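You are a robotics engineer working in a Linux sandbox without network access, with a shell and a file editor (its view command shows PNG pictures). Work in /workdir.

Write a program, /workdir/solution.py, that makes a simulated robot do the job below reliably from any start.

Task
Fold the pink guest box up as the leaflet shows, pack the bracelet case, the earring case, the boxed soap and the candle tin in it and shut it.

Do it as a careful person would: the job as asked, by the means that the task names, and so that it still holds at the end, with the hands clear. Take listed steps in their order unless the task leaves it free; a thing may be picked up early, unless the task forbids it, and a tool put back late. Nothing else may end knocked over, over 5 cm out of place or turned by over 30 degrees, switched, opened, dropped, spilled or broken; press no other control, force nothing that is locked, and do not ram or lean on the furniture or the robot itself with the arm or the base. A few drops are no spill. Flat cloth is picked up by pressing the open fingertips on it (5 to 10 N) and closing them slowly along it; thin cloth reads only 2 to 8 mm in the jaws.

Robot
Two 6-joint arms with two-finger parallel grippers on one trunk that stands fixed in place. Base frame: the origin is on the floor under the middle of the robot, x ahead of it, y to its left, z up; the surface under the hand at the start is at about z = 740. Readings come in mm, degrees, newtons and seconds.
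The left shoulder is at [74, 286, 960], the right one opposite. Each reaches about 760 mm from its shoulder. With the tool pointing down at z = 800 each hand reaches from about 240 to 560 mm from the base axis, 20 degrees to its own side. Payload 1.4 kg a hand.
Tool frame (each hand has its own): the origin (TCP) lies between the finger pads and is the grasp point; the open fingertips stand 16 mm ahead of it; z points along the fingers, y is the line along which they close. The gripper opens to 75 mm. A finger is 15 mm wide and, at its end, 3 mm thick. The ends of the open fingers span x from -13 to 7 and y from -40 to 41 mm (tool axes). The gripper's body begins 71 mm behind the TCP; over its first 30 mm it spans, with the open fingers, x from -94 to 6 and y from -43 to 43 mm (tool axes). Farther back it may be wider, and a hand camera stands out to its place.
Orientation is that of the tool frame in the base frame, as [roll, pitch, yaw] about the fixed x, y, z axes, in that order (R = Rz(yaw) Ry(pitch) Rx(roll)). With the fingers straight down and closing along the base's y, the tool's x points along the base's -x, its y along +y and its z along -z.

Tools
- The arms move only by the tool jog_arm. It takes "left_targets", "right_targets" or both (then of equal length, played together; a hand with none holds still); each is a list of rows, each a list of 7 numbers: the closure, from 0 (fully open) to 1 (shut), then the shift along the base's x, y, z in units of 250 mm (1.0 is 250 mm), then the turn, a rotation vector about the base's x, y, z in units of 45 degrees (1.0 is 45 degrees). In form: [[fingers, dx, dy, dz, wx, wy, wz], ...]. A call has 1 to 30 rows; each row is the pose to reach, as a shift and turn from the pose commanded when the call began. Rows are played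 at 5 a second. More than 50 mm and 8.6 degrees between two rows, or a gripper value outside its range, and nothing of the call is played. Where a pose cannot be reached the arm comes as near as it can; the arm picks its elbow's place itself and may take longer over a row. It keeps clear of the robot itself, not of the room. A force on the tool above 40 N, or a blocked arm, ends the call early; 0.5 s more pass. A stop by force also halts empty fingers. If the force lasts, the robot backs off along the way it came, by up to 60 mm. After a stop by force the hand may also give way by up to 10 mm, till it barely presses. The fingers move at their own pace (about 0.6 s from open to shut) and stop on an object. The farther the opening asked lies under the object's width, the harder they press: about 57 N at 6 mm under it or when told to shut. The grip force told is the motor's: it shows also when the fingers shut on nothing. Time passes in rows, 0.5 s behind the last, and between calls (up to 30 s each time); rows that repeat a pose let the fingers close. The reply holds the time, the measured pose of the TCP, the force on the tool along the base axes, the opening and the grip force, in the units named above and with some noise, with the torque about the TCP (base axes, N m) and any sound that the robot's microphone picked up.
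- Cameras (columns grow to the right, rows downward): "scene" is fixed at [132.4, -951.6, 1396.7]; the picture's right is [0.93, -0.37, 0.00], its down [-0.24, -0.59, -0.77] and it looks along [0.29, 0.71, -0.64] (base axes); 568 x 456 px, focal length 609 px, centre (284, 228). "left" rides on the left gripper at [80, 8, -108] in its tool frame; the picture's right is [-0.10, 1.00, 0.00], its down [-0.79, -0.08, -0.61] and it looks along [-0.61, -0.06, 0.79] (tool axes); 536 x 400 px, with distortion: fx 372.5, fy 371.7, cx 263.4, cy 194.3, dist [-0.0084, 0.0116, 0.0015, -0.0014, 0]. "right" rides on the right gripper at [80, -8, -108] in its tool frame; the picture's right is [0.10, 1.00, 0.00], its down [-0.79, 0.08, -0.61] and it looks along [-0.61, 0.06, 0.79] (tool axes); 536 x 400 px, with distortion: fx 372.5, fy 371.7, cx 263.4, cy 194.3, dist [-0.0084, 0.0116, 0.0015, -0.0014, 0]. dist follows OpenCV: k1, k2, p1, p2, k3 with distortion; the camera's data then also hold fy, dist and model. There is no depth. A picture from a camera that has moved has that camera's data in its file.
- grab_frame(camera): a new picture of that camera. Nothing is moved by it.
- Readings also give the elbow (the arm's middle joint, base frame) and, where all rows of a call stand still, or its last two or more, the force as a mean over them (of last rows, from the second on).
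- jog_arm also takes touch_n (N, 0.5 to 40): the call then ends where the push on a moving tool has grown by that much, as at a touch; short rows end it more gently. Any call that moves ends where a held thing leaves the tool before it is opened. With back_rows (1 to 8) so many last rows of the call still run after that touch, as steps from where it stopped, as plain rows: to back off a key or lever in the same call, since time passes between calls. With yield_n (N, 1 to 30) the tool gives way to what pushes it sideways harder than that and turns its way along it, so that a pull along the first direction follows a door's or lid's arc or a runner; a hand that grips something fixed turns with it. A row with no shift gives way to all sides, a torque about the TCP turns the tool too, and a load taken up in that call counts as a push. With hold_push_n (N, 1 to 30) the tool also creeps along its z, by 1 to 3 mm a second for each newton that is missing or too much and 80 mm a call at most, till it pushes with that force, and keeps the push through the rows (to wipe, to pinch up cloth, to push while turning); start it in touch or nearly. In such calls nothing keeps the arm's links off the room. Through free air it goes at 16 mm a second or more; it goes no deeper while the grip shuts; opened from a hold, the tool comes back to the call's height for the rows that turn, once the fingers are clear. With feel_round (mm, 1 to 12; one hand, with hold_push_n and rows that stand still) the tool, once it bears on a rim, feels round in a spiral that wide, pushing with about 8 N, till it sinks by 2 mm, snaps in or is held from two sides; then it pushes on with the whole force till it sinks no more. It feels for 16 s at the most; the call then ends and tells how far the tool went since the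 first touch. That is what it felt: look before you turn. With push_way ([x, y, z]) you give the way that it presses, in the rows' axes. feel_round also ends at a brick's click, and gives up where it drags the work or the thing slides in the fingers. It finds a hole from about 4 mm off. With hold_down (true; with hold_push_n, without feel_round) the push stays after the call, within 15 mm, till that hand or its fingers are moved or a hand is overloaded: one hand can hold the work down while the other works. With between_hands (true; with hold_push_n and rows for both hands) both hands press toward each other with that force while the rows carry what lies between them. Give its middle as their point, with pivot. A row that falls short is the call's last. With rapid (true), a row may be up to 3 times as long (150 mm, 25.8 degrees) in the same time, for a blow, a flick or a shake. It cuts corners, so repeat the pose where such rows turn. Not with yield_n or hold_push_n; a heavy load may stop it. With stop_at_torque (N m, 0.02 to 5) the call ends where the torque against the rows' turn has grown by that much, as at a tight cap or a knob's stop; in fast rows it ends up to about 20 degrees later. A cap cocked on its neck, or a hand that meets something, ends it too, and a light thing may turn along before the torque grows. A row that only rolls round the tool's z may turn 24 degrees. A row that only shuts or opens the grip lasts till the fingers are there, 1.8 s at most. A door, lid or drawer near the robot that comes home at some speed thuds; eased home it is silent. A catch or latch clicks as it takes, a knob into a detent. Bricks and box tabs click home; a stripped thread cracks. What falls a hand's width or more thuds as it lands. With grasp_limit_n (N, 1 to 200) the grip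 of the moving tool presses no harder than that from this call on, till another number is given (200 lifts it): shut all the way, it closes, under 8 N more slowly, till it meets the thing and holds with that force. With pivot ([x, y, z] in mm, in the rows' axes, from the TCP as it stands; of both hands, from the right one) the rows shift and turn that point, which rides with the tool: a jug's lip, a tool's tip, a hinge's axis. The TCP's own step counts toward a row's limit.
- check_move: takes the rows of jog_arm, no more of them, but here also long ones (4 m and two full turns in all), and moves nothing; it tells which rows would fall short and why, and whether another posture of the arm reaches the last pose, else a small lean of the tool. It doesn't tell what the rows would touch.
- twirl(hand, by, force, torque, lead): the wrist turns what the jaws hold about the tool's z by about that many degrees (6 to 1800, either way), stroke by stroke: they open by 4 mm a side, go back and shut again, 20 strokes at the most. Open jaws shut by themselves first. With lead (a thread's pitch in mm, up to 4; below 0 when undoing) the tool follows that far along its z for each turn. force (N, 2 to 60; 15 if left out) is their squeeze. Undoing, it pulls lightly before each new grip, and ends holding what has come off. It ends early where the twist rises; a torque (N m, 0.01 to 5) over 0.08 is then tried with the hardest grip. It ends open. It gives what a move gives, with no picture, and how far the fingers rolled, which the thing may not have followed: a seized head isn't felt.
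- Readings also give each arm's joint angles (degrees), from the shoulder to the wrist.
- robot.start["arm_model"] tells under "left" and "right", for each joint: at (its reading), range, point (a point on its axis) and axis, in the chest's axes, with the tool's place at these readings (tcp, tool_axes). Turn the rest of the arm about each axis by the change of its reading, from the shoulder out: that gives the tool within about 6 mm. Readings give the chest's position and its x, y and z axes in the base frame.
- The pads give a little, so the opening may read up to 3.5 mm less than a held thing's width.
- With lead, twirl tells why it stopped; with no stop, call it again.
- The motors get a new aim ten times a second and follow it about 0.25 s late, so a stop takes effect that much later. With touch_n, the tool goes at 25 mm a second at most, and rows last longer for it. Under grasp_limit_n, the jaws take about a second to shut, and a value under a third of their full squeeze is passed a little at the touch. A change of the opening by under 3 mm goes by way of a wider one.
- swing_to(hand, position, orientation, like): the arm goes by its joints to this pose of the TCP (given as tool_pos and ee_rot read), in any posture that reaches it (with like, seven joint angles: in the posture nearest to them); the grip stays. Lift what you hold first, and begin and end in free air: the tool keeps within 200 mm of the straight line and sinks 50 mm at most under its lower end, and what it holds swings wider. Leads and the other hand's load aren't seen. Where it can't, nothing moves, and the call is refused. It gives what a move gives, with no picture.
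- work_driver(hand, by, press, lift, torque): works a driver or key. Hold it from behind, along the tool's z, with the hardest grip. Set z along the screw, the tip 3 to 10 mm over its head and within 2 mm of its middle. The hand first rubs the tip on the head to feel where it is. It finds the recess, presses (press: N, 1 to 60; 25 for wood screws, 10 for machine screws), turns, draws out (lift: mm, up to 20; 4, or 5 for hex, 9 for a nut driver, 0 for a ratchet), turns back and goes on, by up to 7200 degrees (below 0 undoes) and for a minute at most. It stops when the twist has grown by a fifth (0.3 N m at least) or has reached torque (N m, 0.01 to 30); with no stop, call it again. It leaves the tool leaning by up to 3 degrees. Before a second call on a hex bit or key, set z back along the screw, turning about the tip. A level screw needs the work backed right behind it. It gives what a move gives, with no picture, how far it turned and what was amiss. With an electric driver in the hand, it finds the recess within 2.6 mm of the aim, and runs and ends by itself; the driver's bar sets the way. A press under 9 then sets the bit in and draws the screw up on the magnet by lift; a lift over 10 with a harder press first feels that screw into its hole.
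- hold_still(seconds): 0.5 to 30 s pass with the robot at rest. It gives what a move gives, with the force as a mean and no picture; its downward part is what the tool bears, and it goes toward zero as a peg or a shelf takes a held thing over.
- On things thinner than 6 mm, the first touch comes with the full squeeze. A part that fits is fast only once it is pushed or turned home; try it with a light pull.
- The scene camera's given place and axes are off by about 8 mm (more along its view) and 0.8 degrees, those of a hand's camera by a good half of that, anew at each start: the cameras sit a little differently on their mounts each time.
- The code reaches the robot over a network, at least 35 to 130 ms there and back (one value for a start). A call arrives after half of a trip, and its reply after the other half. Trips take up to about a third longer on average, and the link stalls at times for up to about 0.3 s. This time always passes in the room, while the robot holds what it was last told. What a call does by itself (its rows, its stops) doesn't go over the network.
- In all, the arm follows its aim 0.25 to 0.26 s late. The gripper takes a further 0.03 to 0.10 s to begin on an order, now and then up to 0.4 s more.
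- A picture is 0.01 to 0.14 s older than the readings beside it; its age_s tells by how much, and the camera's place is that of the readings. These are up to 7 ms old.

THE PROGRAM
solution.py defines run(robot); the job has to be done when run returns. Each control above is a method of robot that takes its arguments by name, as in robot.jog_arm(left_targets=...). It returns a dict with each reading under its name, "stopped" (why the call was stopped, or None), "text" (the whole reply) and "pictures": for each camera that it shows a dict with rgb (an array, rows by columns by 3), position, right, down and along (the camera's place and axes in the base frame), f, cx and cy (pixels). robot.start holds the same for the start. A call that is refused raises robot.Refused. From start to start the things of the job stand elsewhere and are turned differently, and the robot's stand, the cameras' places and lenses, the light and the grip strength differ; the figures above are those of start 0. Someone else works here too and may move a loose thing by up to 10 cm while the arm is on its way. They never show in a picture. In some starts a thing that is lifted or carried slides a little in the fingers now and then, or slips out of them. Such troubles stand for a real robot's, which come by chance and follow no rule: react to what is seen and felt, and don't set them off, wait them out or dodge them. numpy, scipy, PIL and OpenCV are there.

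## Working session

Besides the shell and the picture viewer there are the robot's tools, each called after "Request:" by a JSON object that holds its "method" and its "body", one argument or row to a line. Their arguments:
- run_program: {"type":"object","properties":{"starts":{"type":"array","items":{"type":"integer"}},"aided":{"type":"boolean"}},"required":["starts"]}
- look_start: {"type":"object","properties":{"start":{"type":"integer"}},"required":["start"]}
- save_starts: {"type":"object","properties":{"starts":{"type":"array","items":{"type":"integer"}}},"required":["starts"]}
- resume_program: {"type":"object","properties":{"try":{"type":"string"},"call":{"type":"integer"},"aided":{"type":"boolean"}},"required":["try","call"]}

Start 0 reads:
t: 0.0
left_tool_pos: [270.9, 41.3, 1001.8]
left_ee_rot: [179.9, 0.3, 179.9]
left_ft_force: [0.8, -0.9, 0.7]
left_wrist_torque: [0.0, -0.03, 0.04]
left_width: 74.8
left_finger_force: 0.0
left_joint angles: [45.6, 20.6, 0.0, 75.2, 84.1, 90.3, 45.5]
left_elbow: [138.2, 217.2, 1209.2]
right_tool_pos: [311.9, -240.7, 961.3]
right_ee_rot: [179.8, -0.2, -180.0]
right_ft_force: [0.0, -0.5, 0.2]
right_wrist_torque: [0.0, 0.01, -0.02]
right_width: 75.2
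right_finger_force: 0.1
right_joint angles: [11.2, 6.8, 0.0, 101.7, 71.7, 89.7, 11.2]
right_elbow: [111.9, -288.7, 1223.5]
chest position: [0.1, 0.0, 960.0]
chest axes: [[1.0, -0.0002, 0.0], [0.0002, 1.0, 0.0], [0.0, 0.0, 1.0]]
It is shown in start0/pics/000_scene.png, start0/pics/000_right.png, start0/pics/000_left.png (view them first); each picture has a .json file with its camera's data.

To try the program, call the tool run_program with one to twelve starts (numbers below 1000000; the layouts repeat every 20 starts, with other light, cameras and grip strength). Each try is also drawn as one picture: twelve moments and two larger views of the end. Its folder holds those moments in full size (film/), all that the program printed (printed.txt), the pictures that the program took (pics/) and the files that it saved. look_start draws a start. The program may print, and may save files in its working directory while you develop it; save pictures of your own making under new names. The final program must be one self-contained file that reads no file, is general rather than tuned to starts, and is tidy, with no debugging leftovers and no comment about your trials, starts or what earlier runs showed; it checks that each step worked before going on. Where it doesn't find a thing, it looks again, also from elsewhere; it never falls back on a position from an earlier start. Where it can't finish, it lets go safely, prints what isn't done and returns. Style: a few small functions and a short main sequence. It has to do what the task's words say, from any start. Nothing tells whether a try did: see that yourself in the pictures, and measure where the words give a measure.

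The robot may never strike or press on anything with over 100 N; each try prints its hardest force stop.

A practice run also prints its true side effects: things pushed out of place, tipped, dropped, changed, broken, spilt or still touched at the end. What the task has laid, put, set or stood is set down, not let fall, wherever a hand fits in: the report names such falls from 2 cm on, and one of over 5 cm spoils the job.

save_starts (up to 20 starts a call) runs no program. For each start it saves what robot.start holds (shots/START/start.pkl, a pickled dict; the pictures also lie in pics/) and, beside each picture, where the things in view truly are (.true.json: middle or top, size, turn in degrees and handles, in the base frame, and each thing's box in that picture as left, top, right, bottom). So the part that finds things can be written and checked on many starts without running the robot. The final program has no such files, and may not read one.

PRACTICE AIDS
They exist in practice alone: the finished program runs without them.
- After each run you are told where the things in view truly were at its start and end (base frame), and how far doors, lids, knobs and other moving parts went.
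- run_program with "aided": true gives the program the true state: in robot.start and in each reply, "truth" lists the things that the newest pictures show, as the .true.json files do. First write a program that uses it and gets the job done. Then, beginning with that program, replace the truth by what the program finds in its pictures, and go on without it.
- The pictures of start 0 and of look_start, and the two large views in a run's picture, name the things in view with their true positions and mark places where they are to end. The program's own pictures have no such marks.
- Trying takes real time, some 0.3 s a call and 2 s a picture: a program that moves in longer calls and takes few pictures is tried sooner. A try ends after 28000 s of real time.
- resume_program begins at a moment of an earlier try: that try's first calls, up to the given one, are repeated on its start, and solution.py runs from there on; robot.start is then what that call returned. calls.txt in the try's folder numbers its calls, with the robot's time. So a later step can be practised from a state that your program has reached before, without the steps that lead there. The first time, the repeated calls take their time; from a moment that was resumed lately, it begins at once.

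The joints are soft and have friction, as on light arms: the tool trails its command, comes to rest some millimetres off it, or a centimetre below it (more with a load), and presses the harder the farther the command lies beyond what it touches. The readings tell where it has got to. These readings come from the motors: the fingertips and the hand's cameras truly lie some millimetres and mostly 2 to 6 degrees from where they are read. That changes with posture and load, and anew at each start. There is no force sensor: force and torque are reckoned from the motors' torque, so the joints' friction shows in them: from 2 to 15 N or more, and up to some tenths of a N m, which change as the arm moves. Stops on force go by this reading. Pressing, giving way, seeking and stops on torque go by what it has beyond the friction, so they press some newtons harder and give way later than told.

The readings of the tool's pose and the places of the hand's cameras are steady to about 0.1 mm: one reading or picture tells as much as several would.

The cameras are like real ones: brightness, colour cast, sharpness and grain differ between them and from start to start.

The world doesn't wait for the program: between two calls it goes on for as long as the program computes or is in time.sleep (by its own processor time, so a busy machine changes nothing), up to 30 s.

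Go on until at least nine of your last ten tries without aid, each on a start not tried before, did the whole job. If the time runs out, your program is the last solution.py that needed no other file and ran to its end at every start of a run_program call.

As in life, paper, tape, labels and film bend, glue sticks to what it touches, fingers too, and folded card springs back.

```bash
cd /workdir; ls -laR . | head -50; cat start0/pics/*.json; nproc; free -g; python3 -c "import numpy, scipy, cv2, PIL; print(numpy.__version__, scipy.__version__, cv2.__version__, PIL.__version__)"
```

```text
.:
total 16
drwxr-xr-x  4 agent agent 4096 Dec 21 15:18 .
drwxr-xr-x 22 root  root  4096 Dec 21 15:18 ..
drwxr-xr-x  2 agent agent 4096 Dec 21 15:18 pics
drwxr-xr-x  3 agent agent 4096 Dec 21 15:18 start0

./pics:
total 8
drwxr-xr-x 2 agent agent 4096 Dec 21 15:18 .
drwxr-xr-x 4 agent agent 4096 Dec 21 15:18 ..

./start0:
total 12
drwxr-xr-x 3 agent agent 4096 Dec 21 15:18 .
drwxr-xr-x 4 agent agent 4096 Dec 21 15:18 ..
drwxr-xr-x 2 agent agent 4096 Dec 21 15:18 pics

./start0/pics:
total 904
drwxr-xr-x 2 agent agent   4096 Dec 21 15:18 .
drwxr-xr-x 3 agent agent   4096 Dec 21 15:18 ..
-rw-r--r-- 1 agent agent    274 Jan  1  1970 000_left.json
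-rw-r--r-- 1 agent agent 271298 Jan  1  1970 000_left.png
-rw-r--r-- 1 agent agent    274 Jan  1  1970 000_right.json
-rw-r--r-- 1 agent agent 263299 Jan  1  1970 000_right.png
-rw-r--r-- 1 agent agent    196 Jan  1  1970 000_scene.json
-rw-r--r-- 1 agent agent 363805 Jan  1  1970 000_scene.png
{"position": [189.9, 49.2, 1108.6], "right": [0.0995, 0.995, 0.0034], "down": [0.7827, -0.0803, 0.6171], "along": [0.6143, -0.0588, -0.7869], "f": 372.5, "cx": 263.4, "cy": 194.3, "fy": 371.7, "dist": [-0.0084, 0.0116, 0.0015, -0.0014, 0], "model": "radial", "age_s": 0.069}{"position": [232.3, -249.4, 1070.0], "right": [-0.097, 0.9953, 0.0049], "down": [0.7886, 0.0739, 0.6105], "along": [0.6072, 0.0631, -0.792], "f": 372.5, "cx": 263.4, "cy": 194.3, "fy": 371.7, "dist": [-0.0084, 0.0116, 0.0015, -0.0014, 0], "model": "radial", "age_s": 0.085}{"position": [132.4, -951.6, 1396.7], "right": [0.9275, -0.3739, 0.0], "down": [-0.2391, -0.5932, -0.7688], "along": [0.2874, 0.713, -0.6395], "f": 608.7, "cx": 284.0, "cy": 228.0, "age_s": 0.072}2
               total        used        free      shared  buff/cache   available
Mem:               3           0           3           0           0           3
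Swap:              0           0           0
2.3.5 1.16.1 4.12.0 12.3.0
```

View /workdir/start0/pics/000_scene.png

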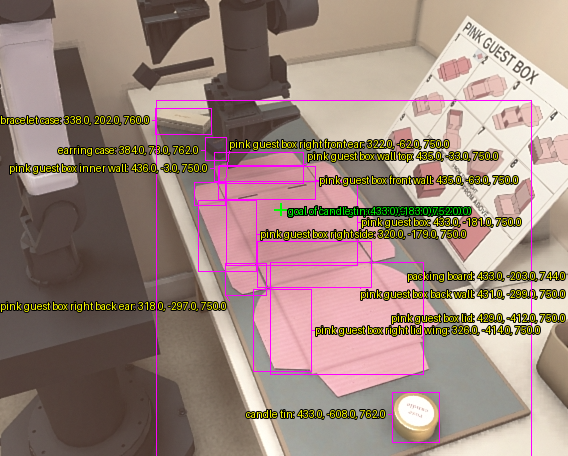

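View /workdir/start0/pics/000_right.png

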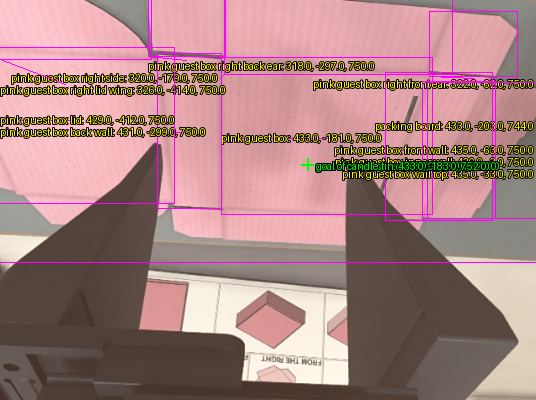

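View /workdir/start0/pics/000_left.png

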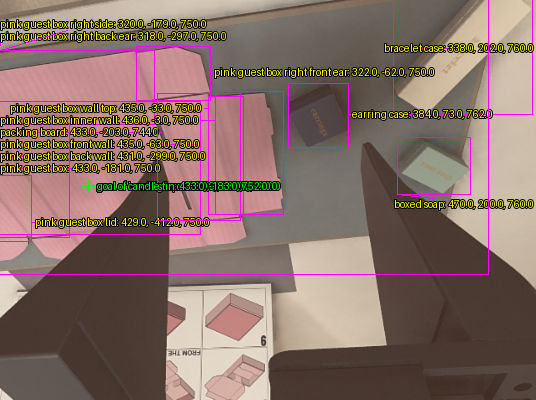

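Request:
{"method": "save_starts", "body": {
  "starts": [0,1,2,3,4,5,6,7,8,9,10,11,12,13,14,15,16,17,18,19]
}}

```text
shots/0: start.pkl, pics/000_scene.true.json, pics/000_right.true.json, pics/000_left.true.json
shots/1: start.pkl, pics/000_scene.true.json, pics/000_right.true.json, pics/000_left.true.json
shots/2: start.pkl, pics/000_scene.true.json, pics/000_right.true.json, pics/000_left.true.json
shots/3: start.pkl, pics/000_scene.true.json, pics/000_right.true.json, pics/000_left.true.json
shots/4: start.pkl, pics/000_scene.true.json, pics/000_right.true.json, pics/000_left.true.json
shots/5: start.pkl, pics/000_scene.true.json, pics/000_right.true.json, pics/000_left.true.json
shots/6: start.pkl, pics/000_scene.true.json, pics/000_right.true.json, pics/000_left.true.json
shots/7: start.pkl, pics/000_scene.true.json, pics/000_right.true.json, pics/000_left.true.json
shots/8: start.pkl, pics/000_scene.true.json, pics/000_right.true.json, pics/000_left.true.json
shots/9: start.pkl, pics/000_scene.true.json, pics/000_right.true.json, pics/000_left.true.json
shots/10: start.pkl, pics/000_scene.true.json, pics/000_right.true.json, pics/000_left.true.json
shots/11: start.pkl, pics/000_scene.true.json, pics/000_right.true.json, pics/000_left.true.json
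shots/12: start.pkl, pics/000_scene.true.json, pics/000_right.true.json, pics/000_left.true.json
shots/13: start.pkl, pics/000_scene.true.json, pics/000_right.true.json, pics/000_left.true.json
shots/14: start.pkl, pics/000_scene.true.json, pics/000_right.true.json, pics/000_left.true.json
shots/15: start.pkl, pics/000_scene.true.json, pics/000_right.true.json, pics/000_left.true.json
shots/16: start.pkl, pics/000_scene.true.json, pics/000_right.true.json, pics/000_left.true.json
shots/17: start.pkl, pics/000_scene.true.json, pics/000_right.true.json, pics/000_left.true.json
shots/18: start.pkl, pics/000_scene.true.json, pics/000_right.true.json, pics/000_left.true.json
shots/19: start.pkl, pics/000_scene.true.json, pics/000_right.true.json, pics/000_left.true.json
```

```bash
cd /workdir; ls shots/0 shots/0/pics; cat shots/0/pics/000_scene.true.json; echo; python3 -c "
import pickle
s=pickle.load(open('shots/0/start.pkl','rb'))
for k,v in s.items():
    if k!='pictures': print(k, v)
for k,v in s['pictures'].items():
    print(k,{a:(b if a!='rgb' else b.shape) for a,b in v.items()})
"
```

```text
shots/0:
pics
start.pkl

shots/0/pics:
000_left.json
000_left.png
000_left.true.json
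000_right.json
000_right.png
000_right.true.json
000_scene.json
000_scene.png
000_scene.true.json
{"time_s": 0.0, "things": [{"name": "pink guest box", "centre": [433.0, -181.0, 750.0], "size": [173.0, 183.0, 3.0], "yaw": 179.0, "tilt": 0, "foot_top_z": [749.0, 752.0], "box": [226, 181, 357, 265]}, {"name": "bracelet case", "centre": [338.0, 202.0, 760.0], "size": [115.0, 40.0, 22.0], "yaw": -40.0, "tilt": 0, "foot_top_z": [749.0, 771.0], "box": [155, 108, 211, 134]}, {"name": "pink guest box inside", "top": [433.0, -183.0, 752.0], "size": [146.0, 146.0], "yaw": 179.0}, {"name": "earring case", "centre": [384.0, 73.0, 762.0], "size": [46.0, 46.0, 26.0], "yaw": 19.0, "tilt": 0, "foot_top_z": [749.0, 775.0], "box": [205, 137, 226, 160]}, {"name": "boxed soap", "centre": [470.0, 200.0, 760.0], "size": [65.0, 42.0, 22.0], "yaw": 52.0, "tilt": 0, "foot_top_z": [749.0, 771.0]}, {"name": "candle tin", "centre": [433.0, -608.0, 762.0], "size": [54.0, 54.0, 26.0], "yaw": 136.0, "tilt": 0, "foot_top_z": [749.0, 775.0], "box": [392, 392, 439, 442]}, {"name": "pink guest box right back ear", "centre": [318.0, -297.0, 750.0], "handles": [[322.0, -319.0, 750.0]], "moves": "turns", "axis": [-1.0, 0.02, 0.0], "pivot": [318.0, -267.0, 750.0], "now": 0.0, "shut_open": [90.0, 0.0], "box": [225, 263, 266, 295]}, {"name": "pink guest box right side", "centre": [320.0, -179.0, 750.0], "moves": "turns", "axis": [0.02, 1.0, 0.0], "pivot": [346.0, -180.0, 750.0], "now": 0.0, "shut_open": [90.0, 0.0], "box": [198, 200, 256, 271]}, {"name": "pink guest box back wall", "centre": [431.0, -299.0, 750.0], "moves": "turns", "axis": [-1.0, 0.02, 0.0], "pivot": [431.0, -273.0, 750.0], "now": -0.0, "shut_open": [90.0, 0.0], "box": [257, 241, 371, 287]}, {"name": "packing board", "centre": [433.0, -203.0,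 744.0], "size": [880.0, 310.0, 9.0], "yaw": -91.0, "tilt": 0, "foot_top_z": [740.0, 749.0], "box": [156, 100, 531, 456]}, {"name": "pink guest box right front ear", "centre": [322.0, -62.0, 750.0], "handles": [[327.0, -39.0, 750.0]], "moves": "turns", "axis": [1.0, -0.02, 0.0], "pivot": [321.0, -91.0, 750.0], "now": -0.0, "shut_open": [90.0, 0.0], "box": [194, 182, 225, 205]}, {"name": "pink guest box right lid wing", "centre": [326.0, -414.0, 750.0], "handles": [[310.0, -426.0, 750.0]], "moves": "turns", "axis": [0.02, 1.0, 0.0], "pivot": [347.0, -411.0, 750.0], "now": 0.0, "shut_open": [90.0, 0.0], "box": [253, 289, 311, 371]}, {"name": "pink guest box lid", "centre": [429.0, -412.0, 750.0], "moves": "turns", "axis": [-1.0, 0.02, 0.0], "pivot": [431.0, -326.0, 750.0], "now": 0.0, "shut_open": [90.0, 0.0], "box": [270, 262, 423, 374]}, {"name": "pink guest box front wall", "centre": [435.0, -63.0, 750.0], "moves": "turns", "axis": [1.0, -0.02, 0.0], "pivot": [435.0, -89.0, 750.0], "now": -0.0, "shut_open": [90.0, 0.0], "box": [218, 166, 315, 199]}, {"name": "pink guest box inner wall", "centre": [436.0, -3.0, 750.0], "handles": [[436.0, 15.0, 750.0]], "moves": "turns", "axis": [1.0, -0.02, 0.0], "pivot": [436.0, -30.0, 750.0], "now": 0.0, "shut_open": [90.0, 0.0], "box": [214, 152, 303, 181]}, {"name": "pink guest box wall top", "centre": [435.0, -33.0, 750.0], "moves": "turns", "axis": [1.0, -0.02, 0.0], "pivot": [435.0, -36.0, 750.0], "now": -0.0, "shut_open": [90.0, 0.0], "box": [219, 165, 303, 183]}]}
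stopped None
text t: 0.0
left_tool_pos: [270.9, 41.3, 1001.8]
left_ee_rot: [179.9, 0.3, 179.9]
left_ft_force: [0.8, -0.9, 0.7]
left_wrist_torque: [0.0, -0.03, 0.04]
left_width: 74.8
left_finger_force: 0.0
left_joint angles: [45.6, 20.6, 0.0, 75.2, 84.1, 90.3, 45.5]
left_elbow: [138.2, 217.2, 1209.2]
right_tool_pos: [311.9, -240.7, 961.3]
right_ee_rot: [179.8, -0.2, -180.0]
right_ft_force: [0.0, -0.5, 0.2]
right_wrist_torque: [0.0, 0.01, -0.02]
right_width: 75.2
right_finger_force: 0.1
right_joint angles: [11.2, 6.8, 0.0, 101.7, 71.7, 89.7, 11.2]
right_elbow: [111.9, -288.7, 1223.5]
chest position: [0.1, 0.0, 960.0]
chest axes: [[1.0, -0.0002, 0.0], [0.0002, 1.0, 0.0], [0.0, 0.0, 1.0]]
t 0.0
left_tool_pos [270.9, 41.3, 1001.8]
left_ee_rot [179.9, 0.3, 179.9]
left_ft_force [0.8, -0.9, 0.7]
left_wrist_torque [0.0, -0.03, 0.04]
left_width 74.8
left_finger_force 0.0
left_joint angles [45.6, 20.6, 0.0, 75.2, 84.1, 90.3, 45.5]
left_elbow [138.2, 217.2, 1209.2]
right_tool_pos [311.9, -240.7, 961.3]
right_ee_rot [179.8, -0.2, -180.0]
right_ft_force [0.0, -0.5, 0.2]
right_wrist_torque [0.0, 0.01, -0.02]
right_width 75.2
right_finger_force 0.1
right_joint angles [11.2, 6.8, 0.0, 101.7, 71.7, 89.7, 11.2]
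right_elbow [111.9, -288.7, 1223.5]
chest position [0.1, 0.0, 960.0]
chest axes [[1.0, -0.0002, 0.0], [0.0002, 1.0, 0.0], [0.0, 0.0, 1.0]]
arm_model {'left': {'at': [45.56, 20.55, 0.0, 75.22, 84.11, 90.27, 45.45], 'range': [[-148.0, 173.0], [-88.0, 118.0], [0.0, 0.0], [2.0, 175.0], [-88.0, 88.0], [2.0, 178.0], [-118.0, 118.0]], 'point': [[60.0, 300.0, -40.9], [74.0, 285.7, 0.0], [74.0, 285.7, 0.0], [138.9, 219.5, 247.2], [313.8, 41.2, 282.2], [341.5, 12.9, 208.3], [314.1, 41.1, 172.9]], 'axis': [[0.0, 0.0, -1.0], [0.714, 0.7001, 0.0], [0.0, 0.0, 0.0], [0.714, 0.7001, 0.0], [0.714, 0.7001, 0.0], [0.7001, -0.714, 0.002], [-0.0047, -0.0019, 1.0]], 'slides': [False, False, False, False, False, False, False], 'tcp': [270.7, 41.5, 41.7], 'tool_axes': [[-1.0, 0.0019, -0.0047], [0.0019, 1.0, 0.0019], [0.0047, 0.0019, -1.0]]}, 'right': {'at': [11.2, 6.81, 0.0, 101.71, 71.68, 89.74, 11.21], 'range': [[-148.0, 173.0], [-88.0, 118.0], [0.0, 0.0], [2.0, 175.0], [-88.0, 88.0], [2.0, 178.0], [-118.0, 118.0]], 'point': [[60.0, -300.0, -40.9], [79.6, -296.1, 0.0], [79.6, -296.1, 0.0], [110.3, -290.0, 262.1], [356.9, -241.2, 241.2], [395.4, -233.6, 167.1], [356.5, -241.2, 131.9]], 'axis': [[0.0, 0.0, 1.0], [-0.1942, 0.981, 0.0], [0.0, 0.0, 0.0], [-0.1942, 0.981, 0.0], [-0.1942, 0.981, 0.0], [-0.981, -0.1942, 0.0035], [-0.0043, 0.0037, -1.0]], 'slides': [False, False, False, False, False, False, False], 'tcp': [311.9, -240.6, 1.1], 'tool_axes': [[-1.0, 0.0003, 0.0043], [0.0003, 1.0, 0.0037], [-0.0043, 0.0037, -1.0]]}}
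scene {'position': array([ 132.4, -951.6, 1396.7]), 'right': array([ 0.9275, -0.3739,  0.    ]), 'down': array([-0.2391, -0.5932, -0.7688]), 'along': array([ 0.2874,  0.713 , -0.6395]), 'f': 608.7, 'cx': 284.0, 'cy': 228.0, 'age_s': 0.072, 'rgb': (456, 568, 3)}
right {'position': array([ 232.3, -249.4, 1070. ]), 'right': array([-0.097 ,  0.9953,  0.0049]), 'down': array([0.7886, 0.0739, 0.6105]), 'along': array([ 0.6072,  0.0631, -0.792 ]), 'f': 372.5, 'cx': 263.4, 'cy': 194.3, 'fy': 371.7, 'dist': array([-0.0084,  0.0116,  0.0015, -0.0014,  0.    ]), 'model': 'radial', 'age_s': 0.085, 'rgb': (400, 536, 3)}
left {'position': array([ 189.9,   49.2, 1108.6]), 'right': array([0.0995, 0.995 , 0.0034]), 'down': array([ 0.7827, -0.0803,  0.6171]), 'along': array([ 0.6143, -0.0588, -0.7869]), 'f': 372.5, 'cx': 263.4, 'cy': 194.3, 'fy': 371.7, 'dist': array([-0.0084,  0.0116,  0.0015, -0.0014,  0.    ]), 'model': 'radial', 'age_s': 0.069, 'rgb': (400, 536, 3)}
```

```bash
cd /workdir; mkdir -p w; python3 -c "
from PIL import Image
im=Image.open('shots/0/pics/000_scene.png'); im.resize((im.width*3,im.height*3),Image.LANCZOS).save('w/a.png')
W=Image.new('RGB',(568*4,456*3))
for i in range(12):
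    W.paste(Image.open(f'shots/{i}/pics/000_scene.png'),(568*(i%4),456*(i//4)))
W.save('w/b.png')
"
```

```text
(no output)
```

View /workdir/w/a.png

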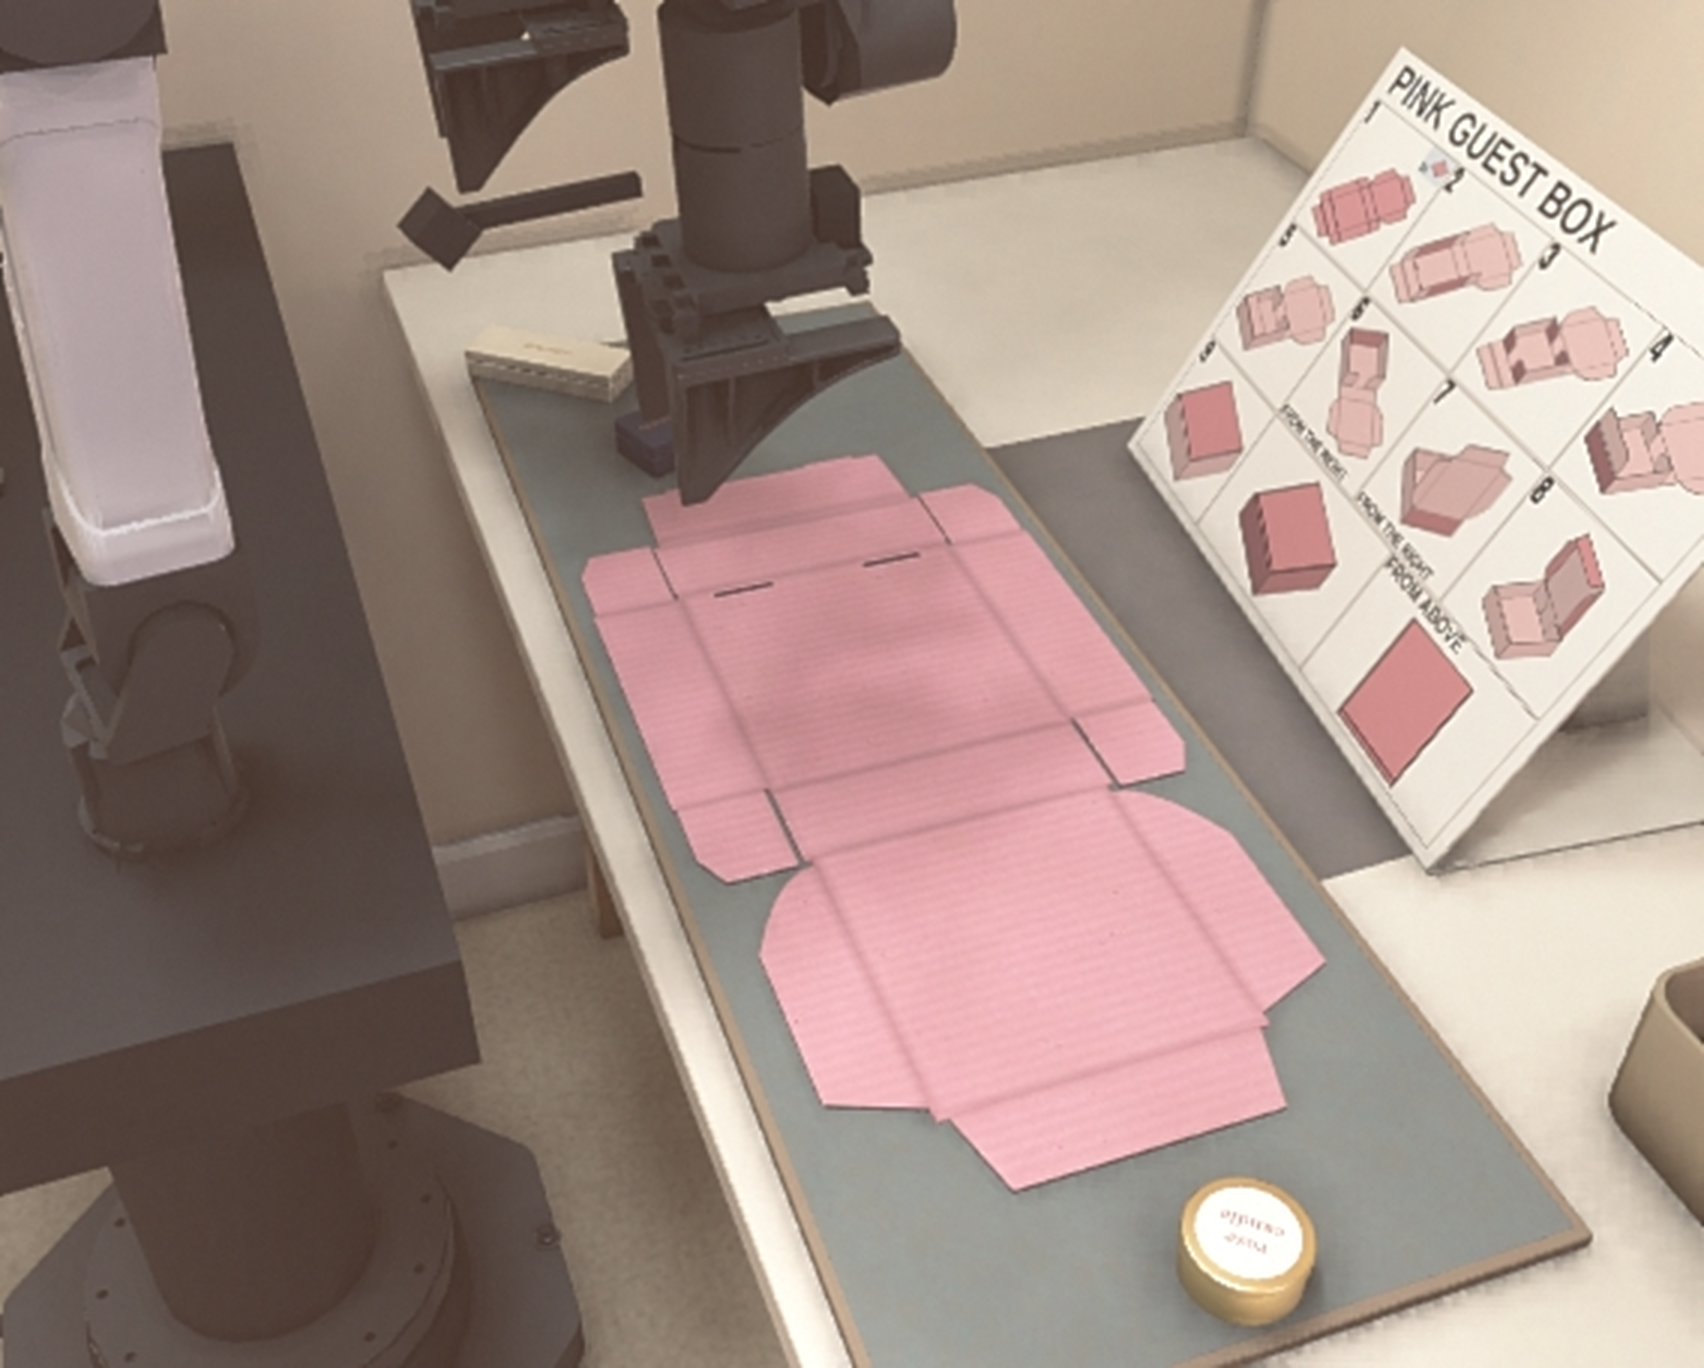

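View /workdir/w/b.png

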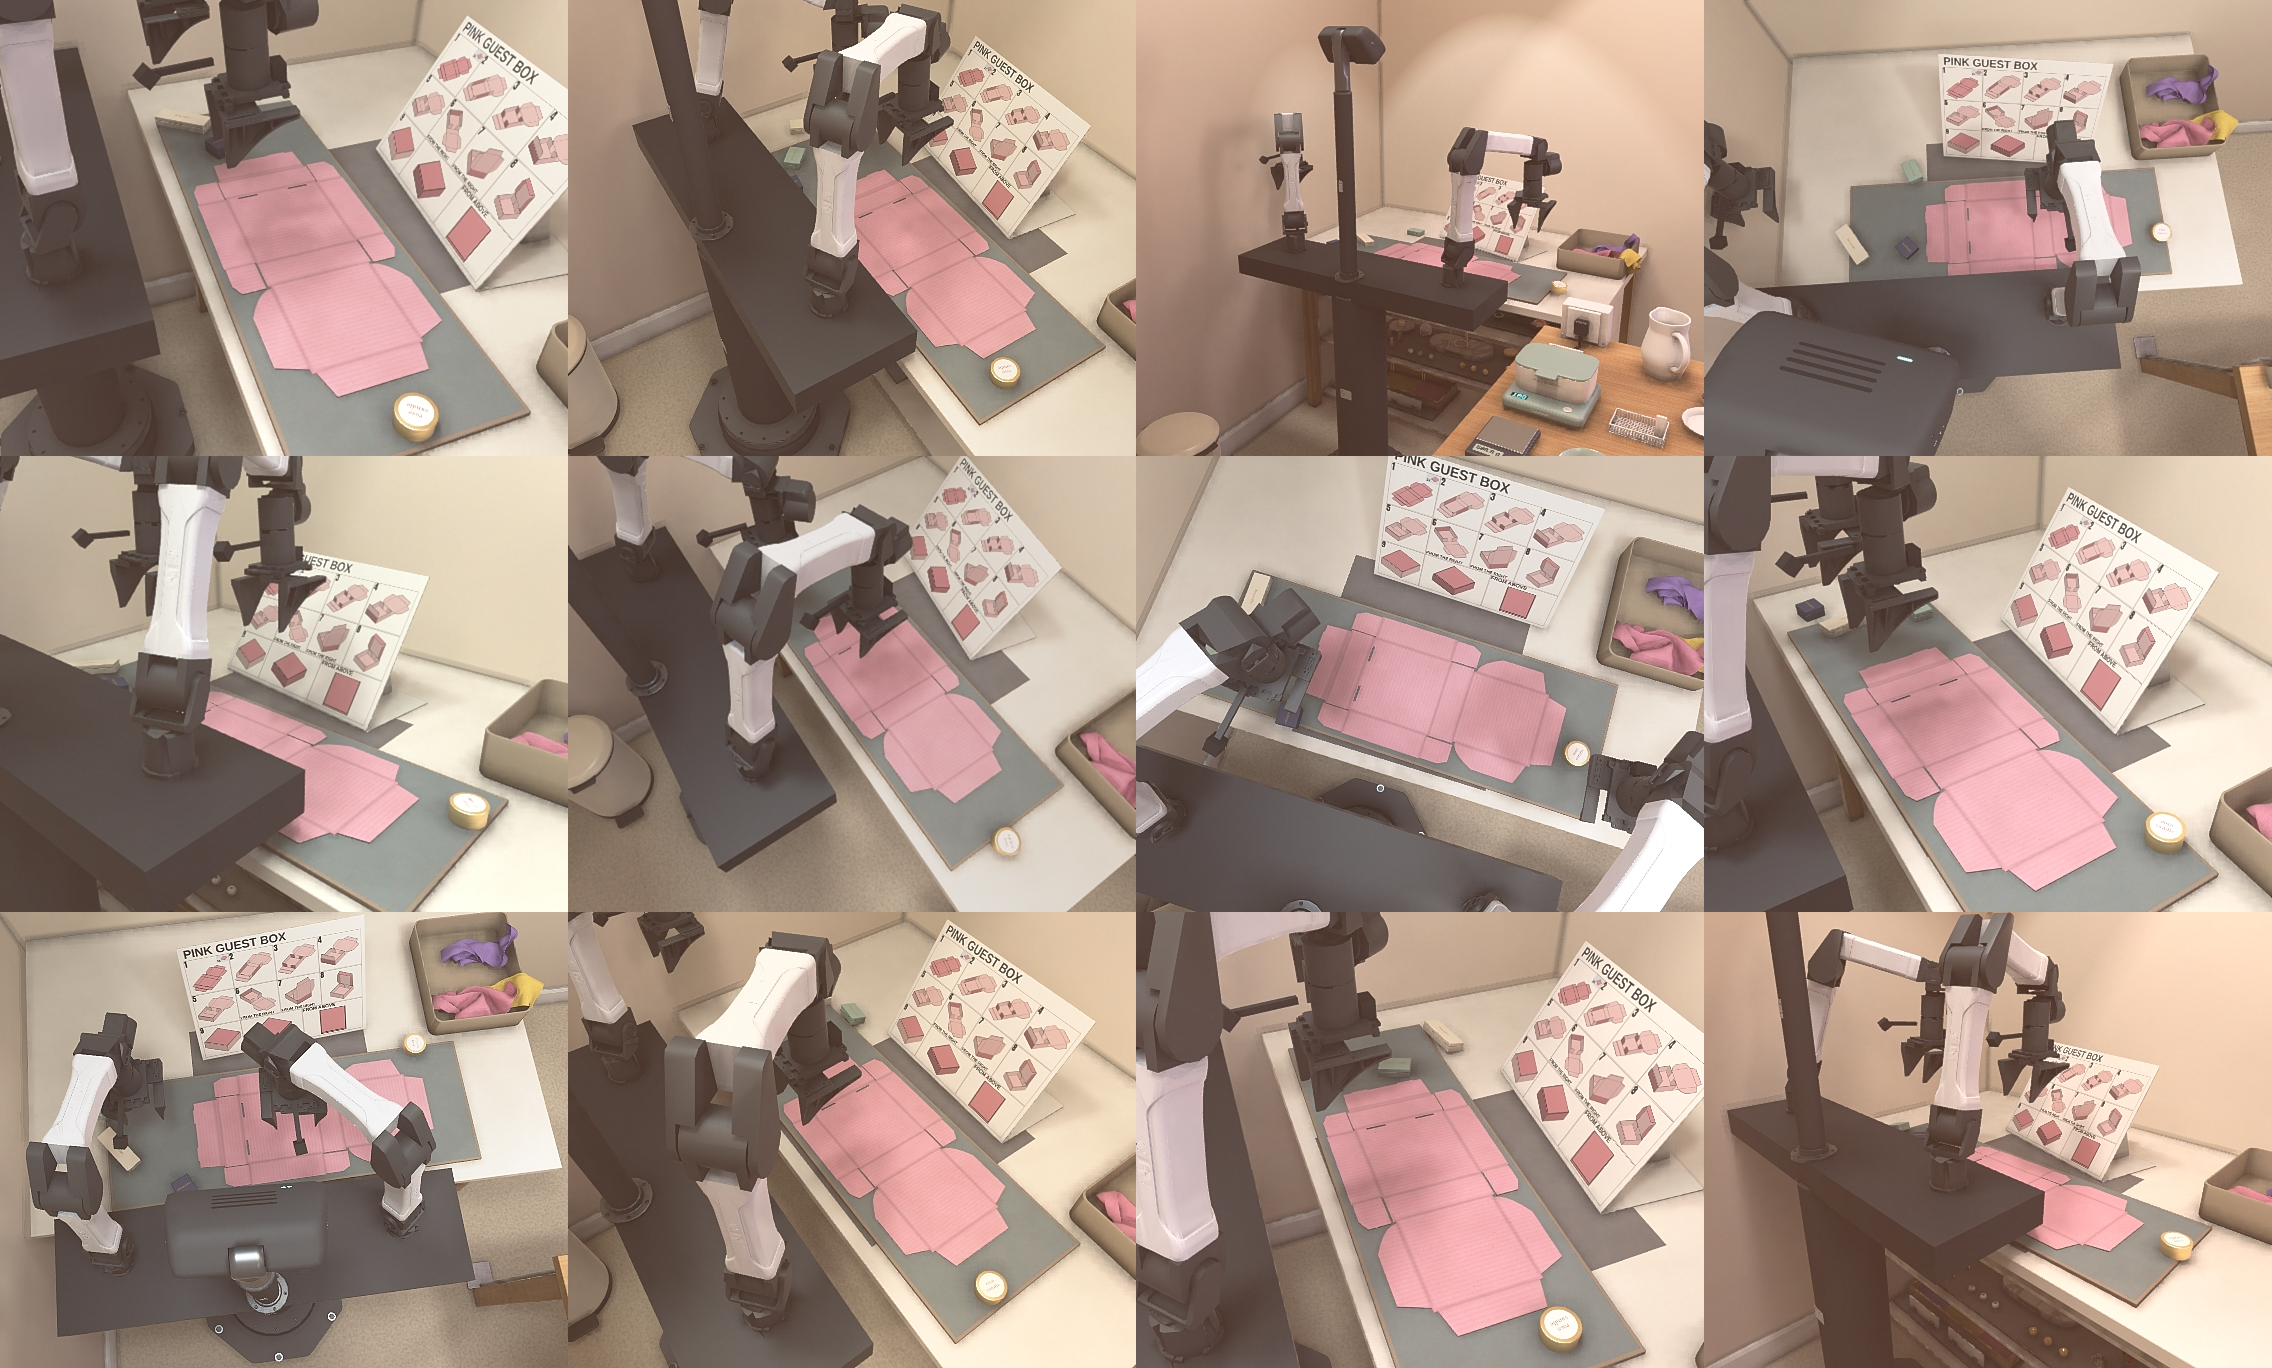

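```bash
cd /workdir; cat > w/tr.py <<'E'
import json,pickle,sys
def truth(i):
    d={}
    for c in ['scene','left','right']:
        for t in json.load(open(f'/workdir/shots/{i}/pics/000_{c}.true.json'))['things']:
            d[t['name']]=t
    return d
if __name__=='__main__':
    names=set()
    for i in range(20):
        d=truth(i); names|=set(d)
        s=pickle.load(open(f'/workdir/shots/{i}/start.pkl','rb'))
        print(i,'L',s['left_tool_pos'],s['left_ee_rot'],'R',s['right_tool_pos'],s['right_ee_rot'], s['chest position'])
        for n in ['pink guest box','packing board','bracelet case','earring case','boxed soap','candle tin']:
            if n in d: print('    ',n,d[n]['centre'],d[n]['size'],d[n]['yaw'],d[n].get('tilt'))
    print(names)
E
python3 w/tr.py
```

```text
0 L [270.9, 41.3, 1001.8] [179.9, 0.3, 179.9] R [311.9, -240.7, 961.3] [179.8, -0.2, -180.0] [0.1, 0.0, 960.0]
     pink guest box [433.0, -181.0, 750.0] [173.0, 183.0, 3.0] 179.0 0
     packing board [433.0, -203.0, 744.0] [880.0, 310.0, 9.0] -91.0 0
     bracelet case [338.0, 202.0, 760.0] [115.0, 40.0, 22.0] -40.0 0
     earring case [384.0, 73.0, 762.0] [46.0, 46.0, 26.0] 19.0 0
     boxed soap [470.0, 200.0, 760.0] [65.0, 42.0, 22.0] 52.0 0
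     candle tin [433.0, -608.0, 762.0] [54.0, 54.0, 26.0] 136.0 0
1 L [310.2, 126.8, 960.9] [179.8, 0.0, -180.0] R [294.8, -155.0, 1020.4] [-180.0, -0.6, -180.0] [0.1, -0.1, 960.0]
     pink guest box [348.0, -128.0, 750.0] [173.0, 183.0, 3.0] 180.0 0
     packing board [348.0, -150.0, 744.0] [880.0, 310.0, 9.0] -90.0 0
     bracelet case [362.0, 338.0, 751.0] [115.0, 40.0, 22.0] 158.0 0
     earring case [194.0, 127.0, 762.0] [46.0, 46.0, 26.0] -8.0 0
     boxed soap [253.0, 223.0, 760.0] [65.0, 42.0, 22.0] 48.0 0
     candle tin [289.0, -539.0, 762.0] [54.0, 54.0, 26.0] 160.0 0
2 L [236.8, 488.9, 1020.2] [178.8, 0.0, -179.8] R [280.7, -434.3, 1000.7] [-179.0, 0.0, 179.8] [0.0, -0.0, 960.0]
     pink guest box [458.0, 10.0, 750.0] [173.0, 183.0, 3.0] 173.0 0
     bracelet case [506.0, 327.0, 760.0] [115.0, 40.0, 22.0] 54.0 0
     earring case [403.0, 407.0, 759.0] [46.0, 46.0, 26.0] -119.0 12
     boxed soap [724.0, 216.0, 751.0] [65.0, 42.0, 22.0] 88.0 0
     candle tin [425.0, -510.0, 758.0] [54.0, 54.0, 26.0] -76.0 11
3 L [303.4, 383.8, 957.8] [179.4, -0.6, -180.0] R [266.4, -290.0, 961.2] [179.6, -0.1, -180.0] [-0.0, -0.1, 960.0]
     pink guest box [298.0, -178.0, 750.0] [173.0, 183.0, 3.0] -180.0 0
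     packing board [298.0, -200.0, 744.0] [880.0, 310.0, 9.0] -90.0 0
     bracelet case [278.0, 227.0, 760.0] [115.0, 40.0, 22.0] -147.0 0
     earring case [258.0, 77.0, 762.0] [46.0, 46.0, 26.0] -139.0 0
     boxed soap [481.0, 60.0, 756.0] [65.0, 42.0, 22.0] -156.0 8
     candle tin [256.0, -619.0, 762.0] [54.0, 54.0, 26.0] -97.0 0
4 L [271.0, 40.4, 962.0] [-179.9, 0.4, 179.8] R [346.1, -190.2, 960.5] [179.7, -0.1, 179.9] [-0.1, -0.1, 960.0]
     pink guest box [282.0, -139.0, 750.0] [173.0, 183.0, 3.0] 180.0 0
     packing board [282.0, -161.0, 744.0] [880.0, 310.0, 9.0] -90.0 0
     bracelet case [315.0, 296.0, 758.0] [115.0, 40.0, 22.0] 128.0 7
     earring case [276.0, 151.0, 762.0] [46.0, 46.0, 26.0] -112.0 0
     boxed soap [366.0, 106.0, 760.0] [65.0, 42.0, 22.0] -152.0 0
     candle tin [350.0, -575.0, 762.0] [54.0, 54.0, 26.0] 50.0 0
5 L [269.2, 45.9, 961.8] [-179.5, 0.1, 179.8] R [334.2, -210.4, 960.9] [179.7, -0.1, 179.9] [-0.2, -0.0, 960.0]
     pink guest box [435.0, -194.0, 750.0] [173.0, 183.0, 3.0] -179.0 0
     packing board [435.0, -216.0, 744.0] [880.0, 310.0, 9.0] -89.0 0
     bracelet case [436.0, 218.0, 760.0] [115.0, 40.0, 22.0] 148.0 0
     earring case [313.0, 141.0, 762.0] [46.0, 46.0, 26.0] -89.0 0
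     boxed soap [581.0, 168.0, 760.0] [65.0, 42.0, 22.0] -108.0 0
     candle tin [406.0, -672.0, 759.0] [54.0, 54.0, 26.0] 70.0 14
6 L [303.5, 140.3, 1022.4] [-180.0, 0.3, 179.9] R [280.1, -435.7, 999.8] [-179.2, 0.1, 179.8] [-0.0, -0.0, 960.0]
     pink guest box [448.0, -28.0, 750.0] [173.0, 183.0, 3.0] 179.0 0
     packing board [448.0, -50.0, 744.0] [880.0, 310.0, 9.0] -91.0 0
     bracelet case [542.0, 348.0, 760.0] [115.0, 40.0, 22.0] -179.0 0
     earring case [311.0, 179.0, 762.0] [46.0, 46.0, 26.0] -176.0 0
     boxed soap [405.0, 372.0, 760.0] [65.0, 42.0, 22.0] 118.0 0
     candle tin [414.0, -431.0, 762.0] [54.0, 54.0, 26.0] -20.0 0
7 L [320.8, 95.2, 961.4] [179.8, 0.3, 179.8] R [311.6, -118.8, 961.0] [179.6, 0.0, -179.8] [0.0, 0.0, 959.9]
     pink guest box [437.0, -130.0, 750.0] [173.0, 183.0, 3.0] -179.0 0
     packing board [437.0, -152.0, 744.0] [880.0, 310.0, 9.0] -89.0 0
     bracelet case [398.0, 242.0, 760.0] [115.0, 40.0, 22.0] -168.0 0
     earring case [346.0, 342.0, 753.0] [46.0, 46.0, 26.0] 101.0 0
     boxed soap [541.0, 215.0, 760.0] [65.0, 42.0, 22.0] 92.0 0
     candle tin [571.0, -512.0, 762.0] [54.0, 54.0, 26.0] -60.0 0
8 L [331.6, 211.1, 960.6] [-179.5, -0.5, 179.9] R [256.3, -92.4, 1008.9] [179.5, 0.0, -179.9] [0.1, -0.1, 959.8]
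     pink guest box [346.0, -79.0, 750.0] [173.0, 183.0, 3.0] -179.0 0
     packing board [347.0, -100.0, 744.0] [880.0, 310.0, 9.0] -89.0 0
     bracelet case [330.0, 308.0, 760.0] [115.0, 40.0, 22.0] -144.0 0
     earring case [218.0, 163.0, 762.0] [46.0, 46.0, 26.0] 115.0 0
     boxed soap [444.0, 347.0, 759.0] [65.0, 42.0, 22.0] 48.0 13
     candle tin [503.0, -434.0, 762.0] [54.0, 54.0, 26.0] -2.0 0
9 L [244.1, 487.7, 960.1] [179.2, -0.1, -179.9] R [249.5, -105.7, 1015.4] [-179.4, -0.9, -179.8] [0.1, 0.1, 960.0]
     pink guest box [448.0, -28.0, 750.0] [173.0, 183.0, 3.0] 180.0 0
     packing board [448.0, -50.0, 744.0] [880.0, 310.0, 9.0] -90.0 0
     bracelet case [556.0, 388.0, 760.0] [115.0, 40.0, 22.0] 170.0 0
     earring case [481.0, 246.0, 762.0] [46.0, 46.0, 26.0] 18.0 0
     boxed soap [627.0, 286.0, 755.0] [65.0, 42.0, 22.0] 82.0 13
     candle tin [399.0, -456.0, 762.0] [54.0, 54.0, 26.0] -11.0 0
10 L [322.6, 227.1, 989.7] [-179.8, -0.1, 180.0] R [262.3, -73.8, 998.5] [179.7, -0.2, 180.0] [-0.0, -0.1, 960.1]
     pink guest box [439.0, 9.0, 750.0] [173.0, 183.0, 3.0] 178.0 0
     packing board [439.0, -13.0, 744.0] [880.0, 310.0, 9.0] -92.0 0
     bracelet case [631.0, 344.0, 756.0] [115.0, 40.0, 22.0] -82.0 14
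     earring case [352.0, 257.0, 762.0] [46.0, 46.0, 26.0] -106.0 0
     boxed soap [487.0, 256.0, 760.0] [65.0, 42.0, 22.0] -25.0 0
     candle tin [487.0, -396.0, 762.0] [54.0, 54.0, 26.0] -177.0 0
11 L [266.6, 59.1, 962.4] [-179.4, 0.1, 179.9] R [329.5, -217.1, 961.3] [179.6, 0.0, -180.0] [-0.0, -0.0, 959.9]
     pink guest box [290.0, -166.0, 750.0] [173.0, 183.0, 3.0] -179.0 0
     packing board [291.0, -187.0, 744.0] [880.0, 310.0, 9.0] -89.0 0
     bracelet case [212.0, 256.0, 759.0] [115.0, 40.0, 22.0] 176.0 20
     earring case [313.0, 124.0, 762.0] [46.0, 46.0, 26.0] 136.0 0
     boxed soap [327.0, 256.0, 760.0] [65.0, 42.0, 22.0] 94.0 16
     candle tin [317.0, -610.0, 762.0] [54.0, 54.0, 26.0] 144.0 0
12 L [329.8, 217.6, 960.5] [179.7, -0.2, 179.9] R [314.4, -110.6, 961.0] [179.6, -0.1, -179.9] [0.1, 0.1, 960.0]
     pink guest box [493.0, -57.0, 750.0] [173.0, 183.0, 3.0] 179.0 0
     packing board [493.0, -78.0, 744.0] [880.0, 310.0, 9.0] -91.0 0
     bracelet case [379.0, 294.0, 760.0] [115.0, 40.0, 22.0] -4.0 0
     earring case [471.0, 206.0, 762.0] [46.0, 46.0, 26.0] -119.0 0
     boxed soap [572.0, 376.0, 757.0] [65.0, 42.0, 22.0] -115.0 10
     candle tin [606.0, -427.0, 762.0] [54.0, 54.0, 26.0] -88.0 0
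13 L [268.3, 453.1, 1022.4] [179.1, 0.1, -179.9] R [343.9, -193.7, 960.2] [179.8, -0.3, 179.9] [0.1, -0.1, 960.1]
     pink guest box [398.0, -78.0, 750.0] [173.0, 183.0, 3.0] 180.0 0
     packing board [398.0, -100.0, 744.0] [880.0, 310.0, 9.0] -90.0 0
     bracelet case [375.0, 212.0, 760.0] [115.0, 40.0, 22.0] 105.0 0
     earring case [251.0, 156.0, 762.0] [46.0, 46.0, 26.0] -141.0 0
     boxed soap [488.0, 259.0, 760.0] [65.0, 42.0, 22.0] 160.0 0
     candle tin [533.0, -512.0, 762.0] [54.0, 54.0, 26.0] 7.0 0
14 L [306.8, 129.1, 989.2] [-179.6, -0.1, 179.7] R [306.9, -128.2, 960.4] [179.9, -0.3, -179.8] [0.1, 0.0, 960.0]
     pink guest box [447.0, -57.0, 750.0] [173.0, 183.0, 3.0] -179.0 0
     packing board [447.0, -78.0, 744.0] [880.0, 310.0, 9.0] -89.0 0
     bracelet case [373.0, 331.0, 760.0] [115.0, 40.0, 22.0] -122.0 0
     earring case [299.0, 186.0, 762.0] [46.0, 46.0, 26.0] 18.0 0
     boxed soap [603.0, 283.0, 759.0] [65.0, 42.0, 22.0] 55.0 14
     candle tin [575.0, -502.0, 762.0] [54.0, 54.0, 26.0] -162.0 0
15 L [308.1, 245.5, 986.1] [-179.6, -0.3, 180.0] R [271.8, -18.6, 960.3] [179.9, -0.2, -179.9] [0.1, -0.0, 960.3]
     pink guest box [493.0, 45.0, 750.0] [173.0, 183.0, 3.0] 179.0 0
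     packing board [493.0, 23.0, 744.0] [880.0, 310.0, 9.0] -91.0 0
     bracelet case [540.0, 465.0, 760.0] [115.0, 40.0, 22.0] 106.0 8
     earring case [379.0, 353.0, 762.0] [46.0, 46.0, 26.0] -33.0 0
     boxed soap [681.0, 280.0, 756.0] [65.0, 42.0, 22.0] -60.0 9
     candle tin [617.0, -389.0, 762.0] [54.0, 54.0, 26.0] 11.0 0
16 L [321.7, 230.5, 960.7] [179.8, 0.0, 180.0] R [285.2, -427.2, 958.1] [-179.0, -0.1, 179.8] [0.1, 0.0, 959.8]
     pink guest box [448.0, 21.0, 750.0] [173.0, 183.0, 3.0] -179.0 0
     packing board [448.0, -1.0, 744.0] [880.0, 310.0, 9.0] -89.0 0
     bracelet case [404.0, 388.0, 760.0] [115.0, 40.0, 22.0] 33.0 0
     earring case [282.0, 221.0, 760.0] [46.0, 46.0, 26.0] -76.0 16
     boxed soap [580.0, 329.0, 760.0] [65.0, 42.0, 22.0] 24.0 0
     candle tin [439.0, -479.0, 753.0] [54.0, 54.0, 26.0] 104.0 0
17 L [344.5, 192.7, 960.5] [-179.9, -0.2, 180.0] R [279.5, -433.7, 981.8] [-179.4, -0.2, 179.9] [0.0, 0.0, 959.9]
     pink guest box [348.0, -28.0, 750.0] [173.0, 183.0, 3.0] 180.0 0
     packing board [348.0, -50.0, 744.0] [880.0, 310.0, 9.0] -90.0 0
     bracelet case [478.0, 340.0, 760.0] [115.0, 40.0, 22.0] 69.0 0
     earring case [278.0, 437.0, 753.0] [46.0, 46.0, 26.0] -94.0 0
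     boxed soap [210.0, 180.0, 760.0] [65.0, 42.0, 22.0] 60.0 0
     candle tin [366.0, -557.0, 753.0] [54.0, 54.0, 26.0] 57.0 0
18 L [256.7, 466.2, 1012.3] [179.2, 0.1, -180.0] R [251.4, -102.4, 1022.4] [-179.8, -0.7, -179.8] [-0.0, -0.0, 960.1]
     pink guest box [444.0, -57.0, 750.0] [173.0, 183.0, 3.0] 178.0 0
     packing board [443.0, -79.0, 744.0] [880.0, 310.0, 9.0] -92.0 0
     bracelet case [463.0, 255.0, 760.0] [115.0, 40.0, 22.0] -132.0 0
     earring case [575.0, 232.0, 762.0] [46.0, 46.0, 26.0] -105.0 0
     boxed soap [451.0, 390.0, 756.0] [65.0, 42.0, 22.0] -30.0 8
     candle tin [491.0, -617.0, 753.0] [54.0, 54.0, 26.0] 141.0 0
19 L [316.1, 111.8, 960.6] [179.8, 0.1, -179.9] R [301.0, -144.4, 960.8] [179.9, -0.2, 179.9] [0.1, 0.2, 959.9]
     pink guest box [498.0, -78.0, 750.0] [173.0, 183.0, 3.0] 180.0 0
     packing board [498.0, -100.0, 744.0] [880.0, 310.0, 9.0] -90.0 0
     bracelet case [628.0, 296.0, 760.0] [115.0, 40.0, 22.0] 0.0 0
     earring case [640.0, 125.0, 762.0] [46.0, 46.0, 26.0] 93.0 0
     boxed soap [393.0, 190.0, 760.0] [65.0, 42.0, 22.0] 145.0 0
     candle tin [511.0, -510.0, 762.0] [54.0, 54.0, 26.0] -143.0 0
{'ultrasonic cleaner plug', 'pink guest box back wall', 'pink guest box', 'pink guest box left side', 'pink guest box right lid wing', 'pink guest box inside', 'pink guest box front wall', 'pink guest box right front ear', 'pink guest box right back ear', 'pink guest box left front ear', 'bracelet case', 'pink guest box left lid wing', 'earring case', 'pink guest box wall top', 'pink guest box lid flap', 'packing board', 'boxed soap', 'pink guest box lid', 'pink guest box right side', 'pink guest box left back ear', 'pink guest box inner wall', 'candle tin'}
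```

```bash
cd /workdir; python3 -c "
from PIL import Image
im=Image.open('shots/6/pics/000_scene.png').crop((225,0,480,180)); im.resize((im.width*7,im.height*7),Image.LANCZOS).save('w/a.png')
W=Image.new('RGB',(568*4,456*2))
for i in range(8):
    W.paste(Image.open(f'shots/{i+12}/pics/000_scene.png'),(568*(i%4),456*(i//4)))
W.save('w/b.png')
"
```

```text
(no output)
```

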